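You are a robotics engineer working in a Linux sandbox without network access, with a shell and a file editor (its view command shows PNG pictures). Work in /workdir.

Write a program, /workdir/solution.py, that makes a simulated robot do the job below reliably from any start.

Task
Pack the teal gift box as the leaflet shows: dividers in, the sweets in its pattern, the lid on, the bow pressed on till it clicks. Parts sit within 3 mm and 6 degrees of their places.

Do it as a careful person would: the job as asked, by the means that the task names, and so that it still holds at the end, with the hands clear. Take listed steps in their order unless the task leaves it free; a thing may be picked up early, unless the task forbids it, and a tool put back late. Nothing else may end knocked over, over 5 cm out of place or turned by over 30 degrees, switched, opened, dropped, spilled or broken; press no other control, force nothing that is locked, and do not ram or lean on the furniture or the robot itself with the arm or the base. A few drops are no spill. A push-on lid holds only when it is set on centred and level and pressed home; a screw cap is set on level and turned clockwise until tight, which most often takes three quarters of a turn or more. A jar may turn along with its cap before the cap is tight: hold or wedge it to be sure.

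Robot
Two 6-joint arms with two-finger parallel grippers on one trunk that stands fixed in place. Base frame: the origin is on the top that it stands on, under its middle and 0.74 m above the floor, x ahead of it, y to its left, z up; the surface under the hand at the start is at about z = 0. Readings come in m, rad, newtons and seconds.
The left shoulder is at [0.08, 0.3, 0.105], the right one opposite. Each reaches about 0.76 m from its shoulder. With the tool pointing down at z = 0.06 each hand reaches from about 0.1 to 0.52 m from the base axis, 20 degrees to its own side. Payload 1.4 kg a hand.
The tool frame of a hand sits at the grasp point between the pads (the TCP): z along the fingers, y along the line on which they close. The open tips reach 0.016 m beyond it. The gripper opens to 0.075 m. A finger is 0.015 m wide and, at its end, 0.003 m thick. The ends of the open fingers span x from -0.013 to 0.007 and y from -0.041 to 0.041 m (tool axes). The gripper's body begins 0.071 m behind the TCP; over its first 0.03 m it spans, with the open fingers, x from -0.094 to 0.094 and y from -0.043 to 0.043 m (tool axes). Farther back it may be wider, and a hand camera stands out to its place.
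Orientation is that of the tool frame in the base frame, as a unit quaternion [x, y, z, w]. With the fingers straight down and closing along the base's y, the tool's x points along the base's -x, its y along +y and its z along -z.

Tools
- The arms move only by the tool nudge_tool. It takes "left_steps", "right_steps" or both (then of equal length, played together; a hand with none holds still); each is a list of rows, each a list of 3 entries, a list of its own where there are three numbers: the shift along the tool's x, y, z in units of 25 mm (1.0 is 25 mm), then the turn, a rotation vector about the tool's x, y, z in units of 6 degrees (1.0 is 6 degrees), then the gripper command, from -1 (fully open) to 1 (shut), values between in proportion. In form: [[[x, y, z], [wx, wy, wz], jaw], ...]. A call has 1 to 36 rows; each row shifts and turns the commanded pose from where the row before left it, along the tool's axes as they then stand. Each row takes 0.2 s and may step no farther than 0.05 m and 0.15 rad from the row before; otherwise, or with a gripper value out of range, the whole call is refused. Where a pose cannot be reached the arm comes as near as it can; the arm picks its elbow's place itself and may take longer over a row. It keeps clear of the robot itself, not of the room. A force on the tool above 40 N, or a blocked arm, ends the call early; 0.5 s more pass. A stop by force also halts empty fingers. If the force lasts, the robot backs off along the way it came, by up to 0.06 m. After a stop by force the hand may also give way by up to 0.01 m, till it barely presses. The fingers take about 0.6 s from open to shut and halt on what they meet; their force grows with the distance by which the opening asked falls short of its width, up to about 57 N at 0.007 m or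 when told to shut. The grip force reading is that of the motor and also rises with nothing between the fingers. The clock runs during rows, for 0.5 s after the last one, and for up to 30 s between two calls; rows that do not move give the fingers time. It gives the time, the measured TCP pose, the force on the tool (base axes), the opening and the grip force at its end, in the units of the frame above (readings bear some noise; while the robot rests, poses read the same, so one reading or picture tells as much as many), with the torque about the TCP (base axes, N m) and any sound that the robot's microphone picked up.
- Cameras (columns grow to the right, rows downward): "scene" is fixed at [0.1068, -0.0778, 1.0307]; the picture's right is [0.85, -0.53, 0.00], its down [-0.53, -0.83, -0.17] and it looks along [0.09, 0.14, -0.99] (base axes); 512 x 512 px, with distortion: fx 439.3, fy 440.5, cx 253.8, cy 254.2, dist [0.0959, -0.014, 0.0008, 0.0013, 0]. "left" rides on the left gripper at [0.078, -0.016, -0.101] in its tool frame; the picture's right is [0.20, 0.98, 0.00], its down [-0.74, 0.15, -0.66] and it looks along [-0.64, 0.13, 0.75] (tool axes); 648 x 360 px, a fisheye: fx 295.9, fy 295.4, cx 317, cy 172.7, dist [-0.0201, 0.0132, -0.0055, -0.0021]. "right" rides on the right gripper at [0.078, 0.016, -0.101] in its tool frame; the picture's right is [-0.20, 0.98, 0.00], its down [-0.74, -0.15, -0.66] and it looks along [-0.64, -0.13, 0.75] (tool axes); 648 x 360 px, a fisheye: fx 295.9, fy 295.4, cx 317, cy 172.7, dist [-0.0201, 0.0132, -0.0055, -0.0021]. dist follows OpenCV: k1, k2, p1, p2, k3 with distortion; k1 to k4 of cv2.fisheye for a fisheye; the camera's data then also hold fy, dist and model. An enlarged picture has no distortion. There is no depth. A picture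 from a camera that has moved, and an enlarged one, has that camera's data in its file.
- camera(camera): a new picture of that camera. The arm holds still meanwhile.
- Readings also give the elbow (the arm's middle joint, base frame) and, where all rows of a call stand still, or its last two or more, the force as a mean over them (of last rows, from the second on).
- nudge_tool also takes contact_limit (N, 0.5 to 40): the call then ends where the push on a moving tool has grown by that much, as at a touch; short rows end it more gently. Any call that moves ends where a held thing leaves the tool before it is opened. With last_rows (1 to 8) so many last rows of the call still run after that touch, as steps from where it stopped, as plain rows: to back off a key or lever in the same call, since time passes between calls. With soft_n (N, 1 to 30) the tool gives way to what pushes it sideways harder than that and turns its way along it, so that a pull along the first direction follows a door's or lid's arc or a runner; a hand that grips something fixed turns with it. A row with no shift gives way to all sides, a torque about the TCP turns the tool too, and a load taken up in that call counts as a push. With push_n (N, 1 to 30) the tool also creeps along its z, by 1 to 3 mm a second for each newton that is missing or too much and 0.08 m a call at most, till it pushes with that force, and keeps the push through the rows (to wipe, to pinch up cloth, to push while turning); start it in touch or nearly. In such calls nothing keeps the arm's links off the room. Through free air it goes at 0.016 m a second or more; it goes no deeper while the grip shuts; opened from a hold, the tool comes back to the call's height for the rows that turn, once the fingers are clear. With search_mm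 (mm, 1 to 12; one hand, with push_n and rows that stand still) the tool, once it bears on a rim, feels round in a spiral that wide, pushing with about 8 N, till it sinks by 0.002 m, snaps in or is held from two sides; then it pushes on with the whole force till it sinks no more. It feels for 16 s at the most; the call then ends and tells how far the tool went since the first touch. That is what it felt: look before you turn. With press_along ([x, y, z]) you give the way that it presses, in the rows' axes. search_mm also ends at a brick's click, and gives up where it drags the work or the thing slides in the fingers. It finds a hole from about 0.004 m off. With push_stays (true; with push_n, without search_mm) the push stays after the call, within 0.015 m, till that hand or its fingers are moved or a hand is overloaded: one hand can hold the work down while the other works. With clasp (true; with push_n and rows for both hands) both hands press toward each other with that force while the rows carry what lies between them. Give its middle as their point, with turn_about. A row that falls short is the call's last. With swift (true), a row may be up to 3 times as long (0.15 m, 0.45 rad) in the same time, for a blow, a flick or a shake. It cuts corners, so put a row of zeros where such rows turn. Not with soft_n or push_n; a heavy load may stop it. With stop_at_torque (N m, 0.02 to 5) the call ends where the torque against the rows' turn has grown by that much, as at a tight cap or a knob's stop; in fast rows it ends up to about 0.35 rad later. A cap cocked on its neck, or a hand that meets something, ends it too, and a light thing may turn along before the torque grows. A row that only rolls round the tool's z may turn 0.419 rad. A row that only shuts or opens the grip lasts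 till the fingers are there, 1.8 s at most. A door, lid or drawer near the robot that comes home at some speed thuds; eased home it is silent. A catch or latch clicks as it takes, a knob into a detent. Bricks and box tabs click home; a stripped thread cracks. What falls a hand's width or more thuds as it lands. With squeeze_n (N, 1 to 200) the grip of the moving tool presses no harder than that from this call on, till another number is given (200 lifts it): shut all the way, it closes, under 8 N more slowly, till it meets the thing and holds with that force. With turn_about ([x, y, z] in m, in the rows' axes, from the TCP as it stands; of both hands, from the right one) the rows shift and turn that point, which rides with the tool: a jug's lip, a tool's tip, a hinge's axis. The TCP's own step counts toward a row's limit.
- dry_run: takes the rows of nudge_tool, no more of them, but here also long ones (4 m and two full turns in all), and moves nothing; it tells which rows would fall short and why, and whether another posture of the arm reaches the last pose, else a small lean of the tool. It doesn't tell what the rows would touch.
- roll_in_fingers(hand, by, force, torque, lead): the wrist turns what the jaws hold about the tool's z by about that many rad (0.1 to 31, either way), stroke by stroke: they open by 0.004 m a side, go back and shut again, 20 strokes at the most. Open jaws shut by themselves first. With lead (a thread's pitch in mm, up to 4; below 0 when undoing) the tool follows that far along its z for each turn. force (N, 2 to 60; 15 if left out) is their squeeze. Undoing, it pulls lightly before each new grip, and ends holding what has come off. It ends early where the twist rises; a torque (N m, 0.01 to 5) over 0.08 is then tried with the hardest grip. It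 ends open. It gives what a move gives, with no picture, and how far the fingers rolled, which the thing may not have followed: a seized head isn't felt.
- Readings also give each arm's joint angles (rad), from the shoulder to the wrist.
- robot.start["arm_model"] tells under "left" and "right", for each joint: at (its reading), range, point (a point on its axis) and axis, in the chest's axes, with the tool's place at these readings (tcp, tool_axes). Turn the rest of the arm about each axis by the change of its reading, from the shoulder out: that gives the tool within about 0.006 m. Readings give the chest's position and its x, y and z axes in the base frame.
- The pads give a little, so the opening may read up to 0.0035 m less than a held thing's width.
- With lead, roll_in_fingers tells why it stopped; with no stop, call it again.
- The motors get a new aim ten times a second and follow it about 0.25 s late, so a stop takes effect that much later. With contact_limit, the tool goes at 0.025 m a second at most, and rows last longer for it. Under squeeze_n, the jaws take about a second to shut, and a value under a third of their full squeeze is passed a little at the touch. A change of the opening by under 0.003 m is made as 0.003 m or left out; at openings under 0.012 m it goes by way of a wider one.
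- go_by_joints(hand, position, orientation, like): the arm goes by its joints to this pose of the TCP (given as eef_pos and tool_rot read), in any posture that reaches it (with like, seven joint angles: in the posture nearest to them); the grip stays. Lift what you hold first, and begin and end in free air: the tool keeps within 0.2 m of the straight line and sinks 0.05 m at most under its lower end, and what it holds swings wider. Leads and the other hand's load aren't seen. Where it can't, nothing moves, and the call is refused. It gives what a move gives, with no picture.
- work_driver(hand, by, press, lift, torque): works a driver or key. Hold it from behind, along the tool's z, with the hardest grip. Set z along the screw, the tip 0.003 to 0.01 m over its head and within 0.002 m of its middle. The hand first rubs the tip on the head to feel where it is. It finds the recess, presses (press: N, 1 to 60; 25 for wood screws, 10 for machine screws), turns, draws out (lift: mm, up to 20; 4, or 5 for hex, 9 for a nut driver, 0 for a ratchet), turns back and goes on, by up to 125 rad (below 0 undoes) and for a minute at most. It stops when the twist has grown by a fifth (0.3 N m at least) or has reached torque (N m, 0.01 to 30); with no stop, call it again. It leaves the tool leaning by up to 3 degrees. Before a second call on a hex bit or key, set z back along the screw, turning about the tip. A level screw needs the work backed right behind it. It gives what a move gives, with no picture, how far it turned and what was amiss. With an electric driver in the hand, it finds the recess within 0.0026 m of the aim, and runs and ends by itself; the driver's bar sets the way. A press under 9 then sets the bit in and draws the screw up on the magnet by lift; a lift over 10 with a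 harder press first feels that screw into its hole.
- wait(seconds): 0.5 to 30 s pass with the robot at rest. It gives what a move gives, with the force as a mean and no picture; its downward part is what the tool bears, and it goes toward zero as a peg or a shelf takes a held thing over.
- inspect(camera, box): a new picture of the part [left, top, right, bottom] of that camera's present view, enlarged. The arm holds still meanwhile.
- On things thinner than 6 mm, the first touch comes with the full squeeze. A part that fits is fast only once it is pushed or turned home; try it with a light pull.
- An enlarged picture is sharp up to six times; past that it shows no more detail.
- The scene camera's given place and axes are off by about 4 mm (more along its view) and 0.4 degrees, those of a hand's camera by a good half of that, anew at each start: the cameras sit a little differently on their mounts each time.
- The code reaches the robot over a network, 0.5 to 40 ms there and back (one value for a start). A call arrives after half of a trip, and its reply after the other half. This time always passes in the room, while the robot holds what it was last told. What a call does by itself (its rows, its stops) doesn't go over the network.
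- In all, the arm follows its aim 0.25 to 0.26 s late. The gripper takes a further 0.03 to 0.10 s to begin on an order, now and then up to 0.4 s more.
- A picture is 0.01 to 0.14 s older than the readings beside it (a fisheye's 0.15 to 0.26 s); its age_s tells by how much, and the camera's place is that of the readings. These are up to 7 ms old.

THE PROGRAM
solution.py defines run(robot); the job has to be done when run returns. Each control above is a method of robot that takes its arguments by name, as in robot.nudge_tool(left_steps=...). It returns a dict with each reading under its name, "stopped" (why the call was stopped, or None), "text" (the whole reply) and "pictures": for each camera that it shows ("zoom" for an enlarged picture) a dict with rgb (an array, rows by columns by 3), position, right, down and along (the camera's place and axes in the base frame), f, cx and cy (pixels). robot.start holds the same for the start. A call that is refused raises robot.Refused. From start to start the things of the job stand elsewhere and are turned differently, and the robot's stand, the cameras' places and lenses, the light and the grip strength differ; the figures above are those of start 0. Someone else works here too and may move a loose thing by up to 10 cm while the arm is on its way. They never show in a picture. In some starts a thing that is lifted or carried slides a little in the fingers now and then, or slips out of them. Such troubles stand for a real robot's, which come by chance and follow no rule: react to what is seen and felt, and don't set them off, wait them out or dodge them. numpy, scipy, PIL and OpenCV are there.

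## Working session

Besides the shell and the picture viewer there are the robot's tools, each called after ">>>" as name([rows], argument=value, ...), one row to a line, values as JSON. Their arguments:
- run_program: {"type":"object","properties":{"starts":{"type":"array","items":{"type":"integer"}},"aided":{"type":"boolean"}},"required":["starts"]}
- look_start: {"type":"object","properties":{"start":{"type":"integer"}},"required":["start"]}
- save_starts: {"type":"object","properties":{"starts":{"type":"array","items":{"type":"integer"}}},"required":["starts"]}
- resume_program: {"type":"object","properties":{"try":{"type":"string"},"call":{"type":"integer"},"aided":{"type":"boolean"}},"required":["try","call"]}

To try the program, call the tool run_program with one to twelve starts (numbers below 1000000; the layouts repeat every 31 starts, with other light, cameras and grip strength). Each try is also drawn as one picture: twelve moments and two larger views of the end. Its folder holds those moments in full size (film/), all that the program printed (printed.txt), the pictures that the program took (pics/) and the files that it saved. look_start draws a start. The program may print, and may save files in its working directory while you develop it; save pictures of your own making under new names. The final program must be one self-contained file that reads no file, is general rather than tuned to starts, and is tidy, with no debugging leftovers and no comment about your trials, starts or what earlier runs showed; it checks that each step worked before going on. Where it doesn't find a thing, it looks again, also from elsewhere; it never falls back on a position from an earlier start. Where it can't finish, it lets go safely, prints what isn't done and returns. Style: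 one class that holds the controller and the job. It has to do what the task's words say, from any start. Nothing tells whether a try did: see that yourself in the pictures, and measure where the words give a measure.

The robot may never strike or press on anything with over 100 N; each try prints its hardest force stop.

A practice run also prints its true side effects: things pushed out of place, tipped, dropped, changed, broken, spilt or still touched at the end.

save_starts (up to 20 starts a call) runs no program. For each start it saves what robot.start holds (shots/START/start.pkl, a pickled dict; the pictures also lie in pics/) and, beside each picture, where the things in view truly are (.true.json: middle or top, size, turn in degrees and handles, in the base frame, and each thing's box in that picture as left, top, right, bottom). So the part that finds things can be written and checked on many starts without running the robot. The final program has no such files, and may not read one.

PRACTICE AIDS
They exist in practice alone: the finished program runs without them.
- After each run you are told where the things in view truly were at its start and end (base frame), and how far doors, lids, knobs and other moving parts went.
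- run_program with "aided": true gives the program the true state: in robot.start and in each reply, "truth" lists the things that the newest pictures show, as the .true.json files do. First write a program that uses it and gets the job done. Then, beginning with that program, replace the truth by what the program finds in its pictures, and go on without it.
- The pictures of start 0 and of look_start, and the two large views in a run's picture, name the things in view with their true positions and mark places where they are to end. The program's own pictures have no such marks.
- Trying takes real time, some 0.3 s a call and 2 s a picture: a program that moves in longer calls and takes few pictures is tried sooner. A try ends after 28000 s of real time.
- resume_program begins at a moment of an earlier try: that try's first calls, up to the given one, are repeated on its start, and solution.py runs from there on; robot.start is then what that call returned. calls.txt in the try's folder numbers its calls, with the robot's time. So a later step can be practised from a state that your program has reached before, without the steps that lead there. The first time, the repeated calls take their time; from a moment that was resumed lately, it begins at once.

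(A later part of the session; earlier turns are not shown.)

```bash
cd /workdir; cat src/f_robot.py
```

```text
# ---------------------------------------------------------------- the controller and the job

HANDS = ("left", "right")
FULL_OPENING = 0.075
DEAD_BAND = np.array([6.5, 10.3, 7.5, 7.5, 6.3, 6.3]) * 1e-3
DITHER = np.array([9, 12, -11, 7.5, 5, 9]) * 1e-3
STIFFNESS = np.array([80, 80, 80, 10, 10, 10])
ASIDE = {"left": [(135, 0.26), (95, 0.13)], "right": [(42, 0.12), (-90, 0.12)]}
LEAST_SHARE = {"dark": 0.4, "trim": 0.35}
SLOTS = {"left": slice(0, 30), "right": slice(30, 60), "scene": slice(60, 66),
         "box": slice(66, 72), "part": slice(72, 78)}
ARM_ERRORS = np.array([[0.03, 0.02, 0.02, 0.03, 0.03, 0.035],
                       [0.0, 0.03, 0.03, 0.15, 0.15, 0.15],
                       [0.001, 0.001, 0.0015, 0.006, 0.006, 0.0],
                       [0.0012, 0.0012, 0.0012, 0.007, 0.007, 0.005],
                       [0.002, 0.002, 0.002, 0.005, 0.005, 0.005]])
OFFSET, SAG, BASE, LOCAL, MOUNT = range(5)


class Unfinished(Exception):
    """The job cannot be finished."""


class GiftBoxPacker:
    """Moves the arms, keeps track of where things truly are, and packs the box.

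    The arms are not where they read. One Kalman filter therefore estimates each arm's errors
    (joint offsets, sag, its base, a rest that holds near the last look only, its camera's mount)
    together with the scene camera, the box and the part that is being worked on.
    """

    def __init__(self, robot):
        self.robot, self.reading = robot, robot.start
        chest = pose(self.reading["chest position"], np.array(self.reading["chest axes"]).T)
        self.arms = {}
        for hand in HANDS:
            self.arms[hand] = arm = SimpleNamespace(
                chain=make_chain(self.reading["arm_model"][hand], chest), jaw=-1.0, aside=False, shallow=0.0,
                mount=inv(self.read_pose(hand)) @ given_pose(self.reading["pictures"][hand]))
            self.rebase(hand)
            arm.looked_from = arm.aim
        self.start_filter()
        self.kind, self.holder, self.origin, self.clicked = STEPS[0], None, None, False
        self.homes, self.share = [], 0.0
        self.views, self.looks, self.packed, self.failures, self.faults = [], 0, [], [], []

    # ------------------------------------------------------------ where things are

    def start_filter(self):
        self.state, self.anchors = np.zeros(78), {}
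        self.covariance = np.diag(np.r_[np.tile(ARM_ERRORS.ravel(), 2), np.zeros(18)] ** 2)
        self.assume("scene", given_pose(self.robot.start["pictures"]["scene"]), spread((4, 4, 8), 0.4))
        self.assume("box", np.eye(4), spread(1, 1))
        self.assume("part", np.eye(4), spread(1, 1))

    def read_pose(self, hand):
        turn = Rotation.from_quat(self.reading[hand + "_tool_rot"]).as_matrix()
        return pose(self.reading[hand + "_eef_pos"], turn)

    def read_angles(self, hand):
        coarse = np.array(self.reading[hand + "_joint angles"])[JOINTS]
        fine = solve_angles(self.arms[hand].chain, self.read_pose(hand), coarse)
        return coarse if fine is None else fine

    def opening(self, hand):
        return self.reading[hand + "_opening"]

    def kinship(self, hand, angles):
        """How much of the error that the last look found still holds at these joint angles."""
        return np.exp(-(norm(angles - self.arms[hand].looked_from) / 0.9) ** 2)

    def tool(self, hand, angles=None, state=None):
        """The true pose of the tool at these joint readings (the present ones if left out)."""
        chain = self.arms[hand].chain
        angles = self.read_angles(hand) if angles is None else angles
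        errors = (self.state if state is None else state)[SLOTS[hand]].reshape(5, 6)
        T, points, axes = forward(chain, angles)
        lever = -np.cross(axes, apply(T, (-0.03, 0, -0.08)) - points)[:, 2]
        T = forward(chain, angles + errors[OFFSET] + errors[SAG] * lever)[0]
        foot = pose(chain["points"][0])
        return moved(stepped(foot, errors[BASE]) @ inv(foot) @ T, errors[LOCAL] * self.kinship(hand, angles))

    def mount(self, hand, state=None):
        return stepped(self.arms[hand].mount, (self.state if state is None else state)[SLOTS[hand]][24:])

    def estimate(self, slot, state=None):
        """The pose of the scene camera, the box or the part; a held part's is in its tool's frame."""
        return stepped(self.anchors[slot], (self.state if state is None else state)[SLOTS[slot]])

    def camera(self, name, angles=None, state=None):
        if name == "scene":
            return self.estimate("scene", state)
        return self.tool(name, angles, state) @ self.mount(name, state)

    def assume(self, slot, T, covariance):
        """Starts the estimate of a pose anew."""
        index = SLOTS[slot]
        self.anchors[slot], self.state[index] = T, 0
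        self.covariance[index], self.covariance[:, index] = 0, 0
        self.covariance[index, index] = covariance

    def doubt(self, slot, covariance):
        self.covariance[SLOTS[slot], SLOTS[slot]] += covariance

    def angles_for(self, hand, goal):
        """Joint readings at which the tool is truly at the goal, or None if that is out of reach."""
        chain = self.arms[hand].chain
        angles = solve_angles(chain, goal)
        for _ in range(3):
            if joint_room(chain, angles) < -0.15:
                return None
            aim = forward(chain, angles)[0] @ inv(self.tool(hand, angles)) @ goal
            angles = solve_angles(chain, aim, angles)
        return angles if joint_room(chain, angles) > 0.025 else None

    # ------------------------------------------------------------ looking

    def picture(self, name, box=None):
        reply = self.robot.camera(camera=name) if box is None else self.robot.inspect(camera=name, box=box)
        picture = dict(reply["pictures"][name if box is None else "zoom"])
        picture["cx"], picture["cy"] = picture["cx"] - 0.5, picture["cy"] - 0.5
        if name in HANDS:
            self.carry_errors_over(name)
        picture["camera"] = self.camera(name)
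        return picture

    def enlarged(self, name, point, radius):
        """An enlarged picture of what lies within this radius of a point in the base frame."""
        lens = self.robot.start["pictures"][name]
        size = np.array(lens["rgb"].shape[1::-1])
        local = apply(inv(self.camera(name)), point)
        half = int(np.clip(lens["f"] * radius / norm(local), size[0] / 12, size[1] / 2))
        middle = np.clip(project(lens, local), half, size - half).astype(int)
        return self.picture(name, np.r_[middle - half, middle + half].tolist())

    def carry_errors_over(self, hand):
        """Lets the local part of an arm's error fade with the way gone since its last look."""
        angles = self.read_angles(hand)
        if np.array_equal(angles, self.arms[hand].looked_from):
            return
        kept = self.kinship(hand, angles)
        index = slice(SLOTS[hand].start + 18, SLOTS[hand].start + 24)
        self.state[index] *= kept
        self.covariance[index] *= kept
        self.covariance[:, index] *= kept
        self.covariance[index, index] += (1 - kept ** 2) * np.diag(ARM_ERRORS[LOCAL] ** 2) + spread(0.6, 0.15)
        self.arms[hand].looked_from = angles

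    def arm_shapes(self, hand):
        """Rough solids round an arm and its hand, in the base frame."""
        T, joints, _ = forward(self.arms[hand].chain, self.read_angles(hand))
        cube = np.array(list(itertools.product((-0.038, 0.038), repeat=3)))
        return ([solid(np.r_[a + cube, b + cube]) for a, b in zip(joints, joints[1:])]
                + placed(T, finger_shapes(self.opening(hand), 10) + PALM + CAMERA_HOUSING))

    def blockers(self, name):
        """What of the robot hides a camera's view, in that camera's frame."""
        if name == "scene":
            return placed(inv(self.camera(name)), POLE + self.arm_shapes("left") + self.arm_shapes("right"))
        return placed(inv(self.mount(name)), finger_shapes(self.opening(name), 1.5) + PALM)

    def measure(self, seen, pictures, solids, colour, blockers, slot=None, slack=None):
        """Fits solids whose pose in the camera is seen(state), and takes a good fit into the filter.

        The thing in the slot may have been displaced within slack; that is believed if it fits clearly better.
        """
        guess, least = seen(self.state), LEAST_SHARE.get(colour, 0.45)
        slopes = np.column_stack([step_of(inv(guess) @ seen(self.state + 1e-5 * e))
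                                  for e in np.eye(len(self.state))]) / 1e-5
        prior = slopes @ self.covariance @ slopes.T + spread(0.01, 0.005)
        fit = fit_outline(pictures, solids, colour, guess, 2 * prior, blockers)
        if slack is not None and fit.share < 0.9:
            wider = prior + slopes[:, SLOTS[slot]] @ slack @ slopes[:, SLOTS[slot]].T
            other = fit_outline(pictures, solids, colour, guess, 2 * wider, blockers)
            if other.share > max(fit.share, least) + 0.1:
                self.note("displaced", slot=slot, share=fit.share)  #dev
                self.doubt(slot, slack)
                fit, prior = other, wider
        self.note("fit", fit=vars(fit), guess=guess, prior=prior, colour=colour, pictures=pictures, solids=solids, blockers=blockers)  #dev
        self.share = fit.share
        if fit.share < least or fit.count < 15:
            return False
        noise = np.linalg.inv(fit.information + 1e-6 * np.linalg.inv(prior))
        innovation = step_of(inv(guess) @ fit.pose)
        innovation += noise @ np.linalg.solve(2 * prior, innovation)
        weights = np.linalg.inv(prior + noise + spread(0.15, 0.1))
        if innovation @ weights @ innovation > 60:
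            self.note("surprise", value=innovation @ weights @ innovation)  #dev
            return False
        target = stepped(guess, prior @ weights @ innovation)
        for _ in range(2):
            miss = step_of(inv(seen(self.state)) @ target)
            self.state += self.covariance @ slopes.T @ np.linalg.solve(prior, miss)
        self.covariance -= self.covariance @ slopes.T @ weights @ slopes @ self.covariance
        return True

    def in_camera(self, name, slot, angles=None, state=None):
        """The pose of the box or the part in a camera's frame."""
        if slot == "part" and self.holder == name:
            return inv(self.mount(name, state)) @ self.estimate(slot, state)
        return inv(self.camera(name, angles, state)) @ self.estimate(slot, state)

    def sight(self, name, pictures, slot, solids, colour, in_box=(), slack=None):
        """Measures the box or the part in pictures that this camera has just taken.

        Solids that stand in the box, given in its frame, are known to hide what is behind them,
        and to leave no edge where a divider is seen against them.
        """
        angles = self.read_angles(name) if name in HANDS else None
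        blockers = self.blockers(name) + placed(self.in_camera(name, "box"), in_box)
        if slot == "box" and self.holder == name:
            blockers += placed(self.in_camera(name, "part"), self.kind.shape)
        if slot == "part" and self.kind.slender:
            blockers += veils(placed(self.in_camera(name, "box"), self.contents()))
        return self.measure(lambda state: self.in_camera(name, slot, angles, state),
                            pictures, solids, colour, blockers, slot, slack)

    def sight_fingers(self, hand, picture):
        """Finds how the camera sits on its hand from the outline of the fingers."""
        return self.measure(lambda state: inv(self.mount(hand, state)), [picture],
                            finger_shapes(self.opening(hand)), "dark",
                            placed(inv(self.mount(hand)), PALM))

    # ------------------------------------------------------------ moving

    def rebase(self, hand):
        """Takes the present reading for the commanded pose."""
        arm = self.arms[hand]
        arm.aim = self.read_angles(hand)
        arm.command = forward(arm.chain, arm.aim)[0]

    def play(self, paths, **options):
        """Plays joint paths, given by hand, as rows; tells whether they ran to their end."""
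        rows = {hand: self.rows_for(hand, path) for hand, path in paths.items()}
        count = max(len(steps) for steps in rows.values())
        for hand, steps in rows.items():
            steps += [[[0, 0, 0], [0, 0, 0], self.arms[hand].jaw]] * (count - len(steps))
        for first in range(0, count, 36):
            self.reading = self.robot.nudge_tool(
                **{hand + "_steps": steps[first:first + 36] for hand, steps in rows.items()}, **options)
            self.clicked |= any(sound in self.reading["text"] for sound in ("snap", "click"))
            if self.reading["stopped"] or "out of reach" in self.reading["text"]:
                self.note("stopped", why=self.reading["stopped"], text=[l for l in self.reading["text"].split("\n") if ": [" not in l and len(l) > 30])  #dev
                for hand in paths:
                    self.rebase(hand)
                return False
        return True

    def rows_for(self, hand, path):
        arm, rows = self.arms[hand], []
        for angles in np.clip(path, arm.chain["range"][:, 0] + 0.01, arm.chain["range"][:, 1] - 0.01):
            step = gap(forward(arm.chain, angles)[0], arm.command)
            parts = int(max(norm(step[:3]) / 0.04, norm(step[3:]) / 0.125, np.abs(angles - arm.aim).max() / 0.25)) + 1
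            for between in np.linspace(arm.aim, angles, parts + 1)[1:]:
                T = forward(arm.chain, between)[0]
                step = step_of(inv(arm.command) @ T)
                rows.append([(step[:3] / 0.025).tolist(), (step[3:] / (6 * DEG)).tolist(), arm.jaw])
                arm.command = T
            arm.aim = angles
        return rows

    def sweep(self, hand, start, end, pace):
        """A joint path that swings the tool about the arm's foot and keeps what it holds level."""
        chain = self.arms[hand].chain
        A, B = forward(chain, start)[0], forward(chain, end)[0]
        foot, swing = chain["points"][0], (end[0] - start[0]) * chain["axes"][0, 2]
        turn = swing + (end[5] - start[5]) * chain["axes"][5, 2]
        turn += wrap(yaw_of(B @ inv(A)) - turn)
        tip = rotvec(inv(A) @ pose(turn=-turn * UP) @ B)
        reach = apply(pose(turn=-swing * UP), B[:3, 3] - foot) + foot - A[:3, 3]
        length = norm(reach) + abs(swing) * norm(B[:2, 3] - foot[:2])
        count = int(max(length / pace, (abs(turn) + norm(tip)) / 0.09)) + 2
        path = [start]
        for share in 0.5 - 0.5 * np.cos(np.linspace(0, np.pi, count + 1)[1:]):
            position = apply(pose(foot, share * swing * UP), A[:3, 3] + share * reach - foot)
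            goal = pose(position, (pose(turn=share * turn * UP) @ A @ pose(turn=share * tip))[:3, :3])
            angles = solve_angles(chain, goal, path[-1])
            path.append(angles if joint_room(chain, angles) > 0.02 else start + share * (end - start))
        return path[1:-1] + [end]

    def line(self, hand, start, end, pace):
        """A straight path, commanded ahead by each joint's friction so that it stays straight."""
        chain = self.arms[hand].chain
        A, B = forward(chain, start)[0], forward(chain, end)[0]
        step = gap(B, A)
        path, last = [], start
        for share in np.linspace(0, 1, int(norm(step[:3]) / pace) + 2)[1:]:
            angles = solve_angles(chain, moved(A, share * step), last)
            last = start + share * (end - start) if angles is None else angles
            path.append(last + np.clip(2 * (last - start), -DEAD_BAND, DEAD_BAND))
        return path + path[-1:]

    def overhead(self, hand, T, height):
        """Joint angles for this pose lifted to a height, drawn toward the arm's foot if need be."""
        inward = unit(np.r_[self.arms[hand].chain["points"][0, :2] - T[:2, 3], 0])
        for pull in np.arange(0, 0.2, 0.01):
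            angles = self.angles_for(hand, moved(T, UP * max(0, height - T[2, 3]) + pull * inward))
            if angles is not None:
                return angles
        return self.arms[hand].aim

    def folded(self, hand, swing, radius):
        """The pose of a tool at this radius from its arm's foot, swung outward by so many degrees."""
        foot = self.arms[hand].chain["points"][0]
        yaw = np.sign(foot[1]) * swing * DEG
        return pointing_down((foot[0] + radius * np.cos(yaw), foot[1] + radius * np.sin(yaw), 0.11), yaw)

    def route(self, hand, goal, aside=False):
        """The joint path to a goal, by way of a clear height unless it is close by.

        An arm swings aside and back folded in, which keeps it within the table's bounds.
        """
        arm, end = self.arms[hand], self.angles_for(hand, goal)
        if end is None:
            return None
        here = self.tool(hand, arm.aim)
        step = gap(goal, here)
        stops = [arm.aim, end]
        if norm(step[:2]) > 0.05 or norm(step[3:]) > 0.3:
            between = [here, self.folded(hand, 20, 0.13), goal] if aside != arm.aside else [here, goal]
            stops[1:1] = [self.overhead(hand, T, self.kind.travel * MM) for T in between]
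        arm.aside = aside
        return [angles for a, b in zip(stops, stops[1:]) if np.abs(a - b).max() > 1e-3
                for angles in self.sweep(hand, a, b, 0.024)] + [end]

    def go(self, hand, goal):
        """Moves to a goal and shakes the joints, ever less, so that they rest free of friction."""
        self.park(*set(HANDS) - {hand})
        path = None if goal is None else self.route(hand, goal)
        if path is None:
            return False
        end = path.pop()
        shakes = [end + DITHER * size * (-1) ** k for k, size in enumerate(np.linspace(2.1, 0.7, 7))]
        self.play({hand: path + shakes + [end] * 3})
        self.rebase(hand)
        return norm(gap(goal, self.tool(hand))[:3]) < 0.01

    def glide(self, hand, goal):
        """Moves in a straight line, as out of a tight place."""
        end = self.angles_for(hand, goal)
        return end is not None and self.play({hand: self.line(hand, self.arms[hand].aim, end, 0.006) + [end]})

    def lower(self, hand, goal, pace):
        """Glides down to a goal, creeps on while friction holds the arm back, and eases off; gives how high it ends."""
        arm, end = self.arms[hand], self.angles_for(hand, goal)
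        if end is not None and self.play({hand: self.line(hand, arm.aim, end, pace)}):
            for _ in range(3):
                self.note("creep", miss=gap(goal, self.tool(hand))[:3] * 1e3)  #dev
                if not 0.7 * MM < gap(self.tool(hand), goal)[2] < 7 * MM:
                    break
                self.play({hand: [arm.aim + 0.7 * (end - self.read_angles(hand))] * 2})
            self.play({hand: [self.read_angles(hand)]})
        return gap(self.tool(hand), goal)[2]

    def set_jaw(self, hand, opening):
        self.arms[hand].jaw = float(np.clip(1 - 2 * opening / FULL_OPENING, -1, 1))

    def grip(self, hand, opening, **options):
        self.set_jaw(hand, opening)
        self.play({hand: [self.arms[hand].aim] * 2}, **options)

    def facing(self, hand, point):
        """The yaw from the arm's foot toward a point."""
        way = point[:2] - self.arms[hand].chain["points"][0, :2]
        return np.arctan2(way[1], way[0])

    def press(self, hand, force):
        """Pushes down with the fingertips and eases off; each joint is commanded as far ahead as it will yield."""
        rest = self.arms[hand].aim
        T, points, axes = forward(self.arms[hand].chain, rest)
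        ahead = -force * jacobian(T @ pose((0, 0, FINGER_TIP)), points, axes)[2] / STIFFNESS
        if self.play({hand: [rest + share * ahead for share in (0.2, 0.4, 0.6, 0.8, 1, 1)]}):
            self.note("pushing", F=self.reading[hand + "_force"], drift=gap(self.read_pose(hand), T) * np.r_[[1e3] * 3, [57.3] * 3])  #dev
            self.play({hand: [rest + share * ahead for share in (0.7, 0.4, 0.1, 0)]})

    def park(self, *hands, stance=0):
        """Takes these arms clear of the work: an empty one aside, a laden one back over its source."""
        paths = {}
        for hand in hands:
            laden = hand == self.holder
            goal = raised(self.tool(hand, self.origin), 0.05) if laden else self.folded(hand, *ASIDE[hand][stance])
            if norm(gap(goal, self.tool(hand))[:3]) > 0.025:
                paths[hand] = self.route(hand, goal, not laden) or [self.arms[hand].aim]
        if paths:
            self.play(paths)
```

```bash
cd /workdir; cat src/d_parts.py; cat lg.sh odd.sh off.py dev.py ed.py build.py e14.py
```

```text
# ---------------------------------------------------------------- the parts and the hand

def slab(*levels):
    """A solid through level rectangles, each given as half length, half width and height in mm."""
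    return solid([(i * a * MM, j * b * MM, z * MM) for a, b, z in levels for i in (-1, 1) for j in (-1, 1)])


def lathe(levels, sides=20):
    """A round solid through level circles, each given as radius and height in mm."""
    turns = np.arange(sides) * 2 * np.pi / sides
    return solid([(r * MM * np.cos(a), r * MM * np.sin(a), z * MM) for r, z in levels for a in turns])


def upright(profile, thickness):
    """A plate that stands on the x axis, from the corners (x, z) of its face in mm."""
    return solid([(x * MM, side * thickness / 2 * MM, z * MM) for x, z in profile for side in (-1, 1)])


def divider_shape(half, notches, notched_up):
    """A divider, with its origin in the middle of its lower edge."""
    cuts = [-half] + [x + side * 1.9 for x in notches for side in (-1, 1)] + [half]
    pieces = [[(-half + 1.2, 0), (half - 1.2, 0), (half, 1.2), (half, 9), (-half, 9), (-half, 1.2)]]
    for a, b in zip(cuts[::2], cuts[1::2]):
        bevels = [(1.2, 16.8) if abs(x) == half else (1.7, 15.0) for x in (a, b)]
        pieces.append([(a, 8), (b, 8), (b, bevels[1][1]), (b - bevels[1][0], 18),
                       (a + bevels[0][0], 18), (a, bevels[0][1])])
    return [upright([(x, z if notched_up else 18 - z) for x, z in piece], 3.0) for piece in pieces]


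def loop_ring(count, width, profile):
    """Ribbon loops in a ring, from the corners (radius, height) of a loop's side view in mm."""
    return [placed(flat(0, 0, 2 * np.pi * k / count), [upright(profile, width)])[0] for k in range(count)]


def wire_frame(half_length, half_width, height):
    """The four thin lines of a level rectangle, given in mm."""
    return [placed(flat(x * MM, y * MM), [slab((a, b, height - 0.15), (a, b, height + 0.15))])[0] for side in (-1, 1)
            for x, y, a, b in ((side * half_length, 0, 0.15, half_width), (0, side * half_width, half_length, 0.15))]


def finger_shapes(opening, margin=0.0):
    """Both fingers in the tool frame, grown by a margin in mm."""
    levels = [(15.8 + margin, -5.5, 0.0, 2.85), (-12, -25, 0.25, 7.55), (-38, -47, 2.3, 18.4)]
    if margin:
        levels.append((-50, -57, 3.2, 23.0))
    return [solid([(x * MM, side * (opening / 2 + y * MM), z * MM) for z, back, inner, outer in pair
                   for x in (6.3 + margin, back - margin) for y in (inner - margin, outer + margin)])
            for pair in zip(levels, levels[1:]) for side in (-1, 1)]


PALM = placed(pose((-0.023, 0, 0)), [slab((37, 90, -42), (37, 90, -70)), slab((37, 50, -70), (37, 50, -200))])
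BOX = [slab((101, 77.5, 0), (101.5, 78, 0.5), (101.5, 78, 4), (101, 77.5, 4.5)),
       slab((96.5, 73.1, 1), (96.5, 73.1, 23.6), (95, 71.55, 26))]
DIVIDERS = {"long": divider_shape(92.0, (-47, 0, 47), True), "short": divider_shape(68.5, (-23.5, 23.5), False)}
SWEET = [lathe([(14.7 * np.cos(a), 14.9 + 14.5 * np.sin(a)) for a in np.radians([-20, 0, 18, 36, 54, 70, 85])]),
         lathe([(12.35, 0.0), (16.7, 12.0)])]
STUD = [lathe([(9, 38.1), (9, 52), (7.55, 54.2)], 12)]
LID_LINES = wire_frame(100.2, 76.85, 37.3) + wire_frame(100.15, 76.65, 2.0)
BOW = (loop_ring(8, 10.0, [(4, 3.7), (19.1, 7), (20.2, 7.2), (21.4, 8.2), (22.2, 9.8), (22.5, 11.5), (22.1, 13),
                           (21.3, 13.8), (20.1, 13.7)])
       + loop_ring(6, 8.5, [(3, 13.4), (16.3, 22.7), (16.9, 23.6), (16.8, 25.2), (16.2, 27.2), (15.1, 29),
                            (13.9, 30.2), (12.9, 30.3), (12.3, 29.4)])
       + [lathe([(12.2, 0), (14.5, 1.7), (9, 13)])])
CAMERA_HOUSING = placed(pose((0.07, 0, 0)), [slab((25, 35, -87), (25, 35, -130))])
HAND_CORNERS = MM * np.array([(10, 66, -42), (10, -66, -42), (-50, 60, -42), (-50, 0, -42), (-50, -60, -42), (97, -16, -87)])
BOX_WALLS = [placed(flat(x * MM, y * MM), [slab((a, b, 0), (a, b, 26))])[0]
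             for x, y, a, b in ((94.5, 0, 2, 73), (-94.5, 0, 2, 73), (0, 71, 96.5, 2), (0, -71, 96.5, 2))]
POLE = [slab((50, 50, 0), (50, 50, 90))]
FINGER_TIP = 0.0158
BALL = 0.0149
FLOOR = 0.005
FLANGE = 0.0045
LID_TOP = 0.038
PITCH = 0.047
PATTERN = ["CKPC", "KPPK", "CPKC"]
FLAVOURS = {"C": "chocolate", "K": "coconut", "P": "pink"}
#!/bin/bash
# lg.sh run from to : compact log
awk -v a=${2:-0} -v b=${3:-99999} '$1>=a && $1<=b' runs/$1/log.txt | sed -E 's/ sd \[.*//; s/[0-9]+_(zoom|left|right) //; s/ +/ /g; s/\[ /[/g; s/ \]/]/g' | grep -vE "${4:-NOTHING}" | cut -c1-${W:-200}
#!/bin/bash
# only the plans that did not go straight through
for s in "${@:2}"; do echo == $s; WW=3000 ./sm.sh $1_start$s | sed -E "s/stopped why=None text=\['[a-z]+ hand out of reach, approached as far as the arm can: row [0-9]+ \(row [0-9]+: ([^;]*);[^|]*/REACH \1/g; s/stopped why=stopped in row ([0-9]+) \([a-z]+ hand\): the held thing left[^|]*/SLIP\1/g; s/ text=\[[^|]*//g; s/\|pushing[^|]*//g" | grep -vE "^[0-9]+ [a-z]+[^|]*\|D[^|]*\|G[^|]*\|H[^|]*\|D[^|]*\|((P|SOUND|snap)[^|]*\|)*C[^|]*$|^\|calibrated sighted=6[^|]*$|^$" | sed -E 's/ T\[[^]]*\]//g; s/D\[[^] ]* [^] ]* ([^]]*)\]/D\1/g' | cut -c1-${WW:-260}; done
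import pickle,cv2,sys,json,glob,numpy as np
from mont import *
exec(open('/workdir/solution.py').read())
class Fake:
    replay=1
    class Refused(Exception): pass
    def __init__(s,start): s.start=start
def packer(i): return GiftBoxPacker(Rec(Fake(pickle.load(open(f'/workdir/shots/{i}/start.pkl','rb')))))
def load(run): return pickle.load(open(f'/workdir/runs/{run}/log.pkl','rb'))
def picfile(run,calls,id):
    ids=['%03d_%s'%(i,c) for i,x in enumerate(calls) for c in sorted(x[2]['pictures'])]
    fs=sorted(glob.glob(f'/workdir/runs/{run}/pics/*.png'),key=lambda f:(int(f.split('/')[-1].split('_')[0]),f))
    assert len(fs)==len(ids),(len(fs),len(ids))
    return fs[ids.index(id)]
def pic(run,calls,id,shift=True):
    n,c=id.split('_');p=dict(calls[int(n)][2]['pictures'][c]);p['rgb']=cv2.imread(picfile(run,calls,id))[...,::-1].copy()
    if shift: p['cx']-=.5;p['cy']-=.5
    return p
def overlay(p,T,solids,blockers=(),im=None,col=(0,255,0),s=1):
    if im is None: im=cv2.resize(bright(p['rgb'][...,::-1]),None,fx=s,fy=s,interpolation=cv2.INTER_CUBIC)
    P,N=outline(p,T,solids,blockers)
    for u in project(p,apply(T,P)): cv2.circle(im,tuple(np.round(((u+.5)*s-.5)*16).astype(int).tolist()),14,col,-1,cv2.LINE_AA,4)
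    return im
def showfits(run,ns,name='a',cols=3,size=640,which=-1):
    calls,notes,_=load(run);ims={}
    for n,tag,k in notes:
        if tag=='fit' and n in ns:
            id=k['pictures'][which];p=pic(run,calls,id);S=[solid(c) for c in k['solids']];B=[solid(c) for c in k['blockers']]
            im=overlay(p,k['guess'],S,B,ims.get(id),(255,80,0));ims[id]=overlay(p,k['fit']['pose'],S,B,im)
    for id,im in ims.items(): cv2.putText(im,id,(5,20),0,.7,(255,255,255),2)
    mont(list(ims.values()),name,cols,size)
def showpics(run,ns,name='a',cols=3,size=640):
    ims=[];calls=load(run)[0]
    for n in ns:
        for c in calls[n][2]['pictures']:
            im=bright(cv2.imread(picfile(run,calls,'%03d_%s'%(n,c))));cv2.putText(im,str(n),(5,20),0,.7,(255,255,255),2);ims.append(im)
    mont(ims,name,cols,size)
def jpic(run,id):
    p=json.load(open(f'/workdir/runs/{run}/pics/{id}.json'));p['rgb']=cv2.imread(f'/workdir/runs/{run}/pics/{id}.png')[...,::-1].copy();p['cx']-=.5;p['cy']-=.5;return p
def getfit(run,n,colour=None,i=-1):
    calls,notes,_=load(run);k=[k for m,tag,k in notes if m==n and tag=='fit' and colour in(None,k['colour'])][i]
    return k,[pic(run,calls,id) for id in k['pictures']],[solid(c) for c in k['solids']],[solid(c) for c in k['blockers']]
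def zoomfit(run,n,colour=None,s=3,i=-1,T=None,S=None):
    k,P,S0,B=getfit(run,n,colour,i);p=P[-1];T=k['fit']['pose'] if T is None else T;S=S or S0
    im=overlay(p,T,S,B,s=s);u=project(p,apply(T,outline(p,T,S,B)[0]))
    if not len(u): return im
    c=(u.min(0)+u.max(0))/2;h=max(np.ptp(u,axis=0).max()/2+15,40)
    return cv2.getRectSubPix(im,(int(2*h*s),)*2,tuple((c*s).tolist()))


import pickle,time,traceback
np.set_printoptions(precision=1,suppress=True,linewidth=200)
NOTES=[];LOG=[]
class Rec:
    def __init__(s,robot):
        s._r=robot;s.start=robot.start;s.Refused=robot.Refused;s.calls=[];s.truth={};s._keep('start',{},robot.start)
    def _keep(s,name,k,r):
        t=r.get('text','')
        if 'heard' in t: LOG.append('%d SOUND %s'%(len(s.calls),r.get('heard','?? '+t[t.index('heard'):][:40])))
        d={a:b for a,b in r.items() if a!='pictures'}
        for c,p in r.get('pictures',{}).items(): p['id']='%03d_%s'%(len(s.calls),c)
        d['pictures']={c:{a:b for a,b in p.items() if a!='rgb'} for c,p in r.get('pictures',{}).items()}
        s.calls.append((name,k,d));s.last=r
    def __getattr__(s,name):
        f=getattr(s._r,name)
        def g(**k):
            r=f(**k);s._keep(name,k,r);return r
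        return g
def _note(self,tag,**k):
    n=len(self.robot.calls)-1;line=''
    if 'pictures' in k: k['pictures']=[p['id'] for p in k['pictures']]
    if tag=='fit':
        f=k['fit'];d=step_of(inv(k['guess'])@f['pose'])
        line='%s %s share %.2f n %d d %s %s sd %s'%(k['colour'],k['pictures'][0],f['share'],f['count'],d[:3]*1e3,d[3:]/DEG,np.sqrt(np.diag(k['prior']))[:3]*1e3)
        k['solids']=[s['corners'].astype(np.float32) for s in k['solids']];k['blockers']=[s['corners'].astype(np.float32) for s in k['blockers']]
    else: line=' '.join('%s=%s'%(a,('%s %s'%(b[:3,3]*1e3,rotvec(b)/DEG) if getattr(b,'shape',0)==(4,4) else round(float(b),3) if isinstance(b,(float,np.floating)) else b)) for a,b in k.items())
    k['box']=self.estimate('box') if 'box' in self.anchors else None
    if tag=='check' and 'truth' in self.robot.last:
        tr=self.robot.last['truth'];b=[t for t in tr if 'box' in t['name']]
        if b:
            B=flat(*b[0]['centre'][:2],b[0]['yaw']*DEG)
            if abs(wrap(yaw_of(B)-yaw_of(k['box'])))>2: B=B@flat(0,0,np.pi)
            e=apply(inv(k['box']),self.estimate('part')[:3,3]);L=[apply(inv(B),t['centre']) for t in tr if self.kind.name in t['name']]
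            if L: line+=' est %s true %s'%(e*1e3,min(L,key=lambda x:norm(x-e))*1e3)
    NOTES.append((n,tag,k));LOG.append('%d t%.0f %s %s'%(n,self.reading['t'],tag,line))
GiftBoxPacker.note=_note
def run(robot):
    rec=Rec(robot);t=time.time();p=None
    try:
        if 'RESUME' in globals():
            rec.start=pickle.load(open('/workdir/shots/%d/start.pkl'%RESUME,'rb'));p=GiftBoxPacker(rec);p.reading=rec.wait(seconds=.5)
            for h in HANDS: p.rebase(h);p.set_jaw(h,p.opening(h));p.arms[h].aside=abs(p.reading[h+'_eef_pos'][1])>.36 and p.reading[h+'_eef_pos'][0]<.2
        p=p or GiftBoxPacker(rec);(experiment if 'experiment' in globals() else GiftBoxPacker.pack)(p)
    except Exception: print(traceback.format_exc()[-120:]);LOG.append(traceback.format_exc())
    if type(robot).__name__!='Fake':
        pickle.dump((rec.calls,NOTES,p and p.state),open('log.pkl','wb'));open('log.txt','w').write('\n'.join(LOG)+'\n')
    print('real %.0f s cpu %.0f'%(time.time()-t,time.process_time()))
    return p
def sub(f,*pairs):
    f='/workdir/src/'+f if '/' not in f else f
    s=open(f).read()
    for a,b in zip(pairs[::2],pairs[1::2]):
        assert s.count(a)==1,(f,a,s.count(a));s=s.replace(a,b)
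    open(f,'w').write(s)
def between(f,a,b,new):
    f='/workdir/src/'+f;s=open(f).read();i=s.index(a);j=s.index(b,i+1) if b else len(s);open(f,'w').write(s[:i]+new+s[j:])
import sys,glob
src=''.join(open(f).read() for f in sorted(glob.glob('/workdir/src/*.py')))
if sys.argv[1:]==['final']:
    src=''.join(l for l in src.splitlines(True) if '#dev' not in l)
else:
    src+=open('/workdir/dev.py').read()+''.join(open(f).read() for f in sys.argv[1:])
compile(src,'solution.py','exec');open('/workdir/solution.py','w').write(src);print(len(src.splitlines()),'lines')


def experiment(p):
    """whole job; the first sweet of each flavour is let go on its way"""
    rnd=np.random.default_rng(int(p.robot.start['left_eef_pos'][0]*1e5));put=p.put;done=set()
    def dropping(hand,place):
        if p.kind.name in DROP and p.kind.name not in done:
            done.add(p.kind.name)
            goal=p.easiest(hand,p.estimate('box')@place,p.kind.turns[1],inv(p.estimate('part')))[1]@inv(p.estimate('part'))
            path=p.route(hand,raised(goal,.04));k=max(2,int(len(path)*rnd.uniform(.1,.85)))
            rows=p.rows_for(hand,path[:k]);p.set_jaw(hand,p.opening(hand)+.008)
            for r in rows[-3:]: r[2]=p.arms[hand].jaw
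            for a in range(0,len(rows),36): p.reading=p.robot.nudge_tool(**{hand+'_steps':rows[a:a+36]},squeeze_n=200 if a+36>=len(rows) else p.kind.squeeze)
            p.rebase(hand);p.grip(hand,0,squeeze_n=p.kind.squeeze)
            tr=p.robot.camera(camera='scene').get('truth',[]);c=p.tool(hand)[:3,3]
            p.note('dropped',at=c*1e3,t=[(np.array(t['centre'])*1e3,t['tilt']) for t in tr if p.kind.name in t['name'] and (t['tilt']>3 or norm(t['centre'][:2]-c[:2])<.05)])
            return False
        return put(hand,place)
    p.put=dropping
    p.pack()
DROP=('chocolate','coconut','pink')
```

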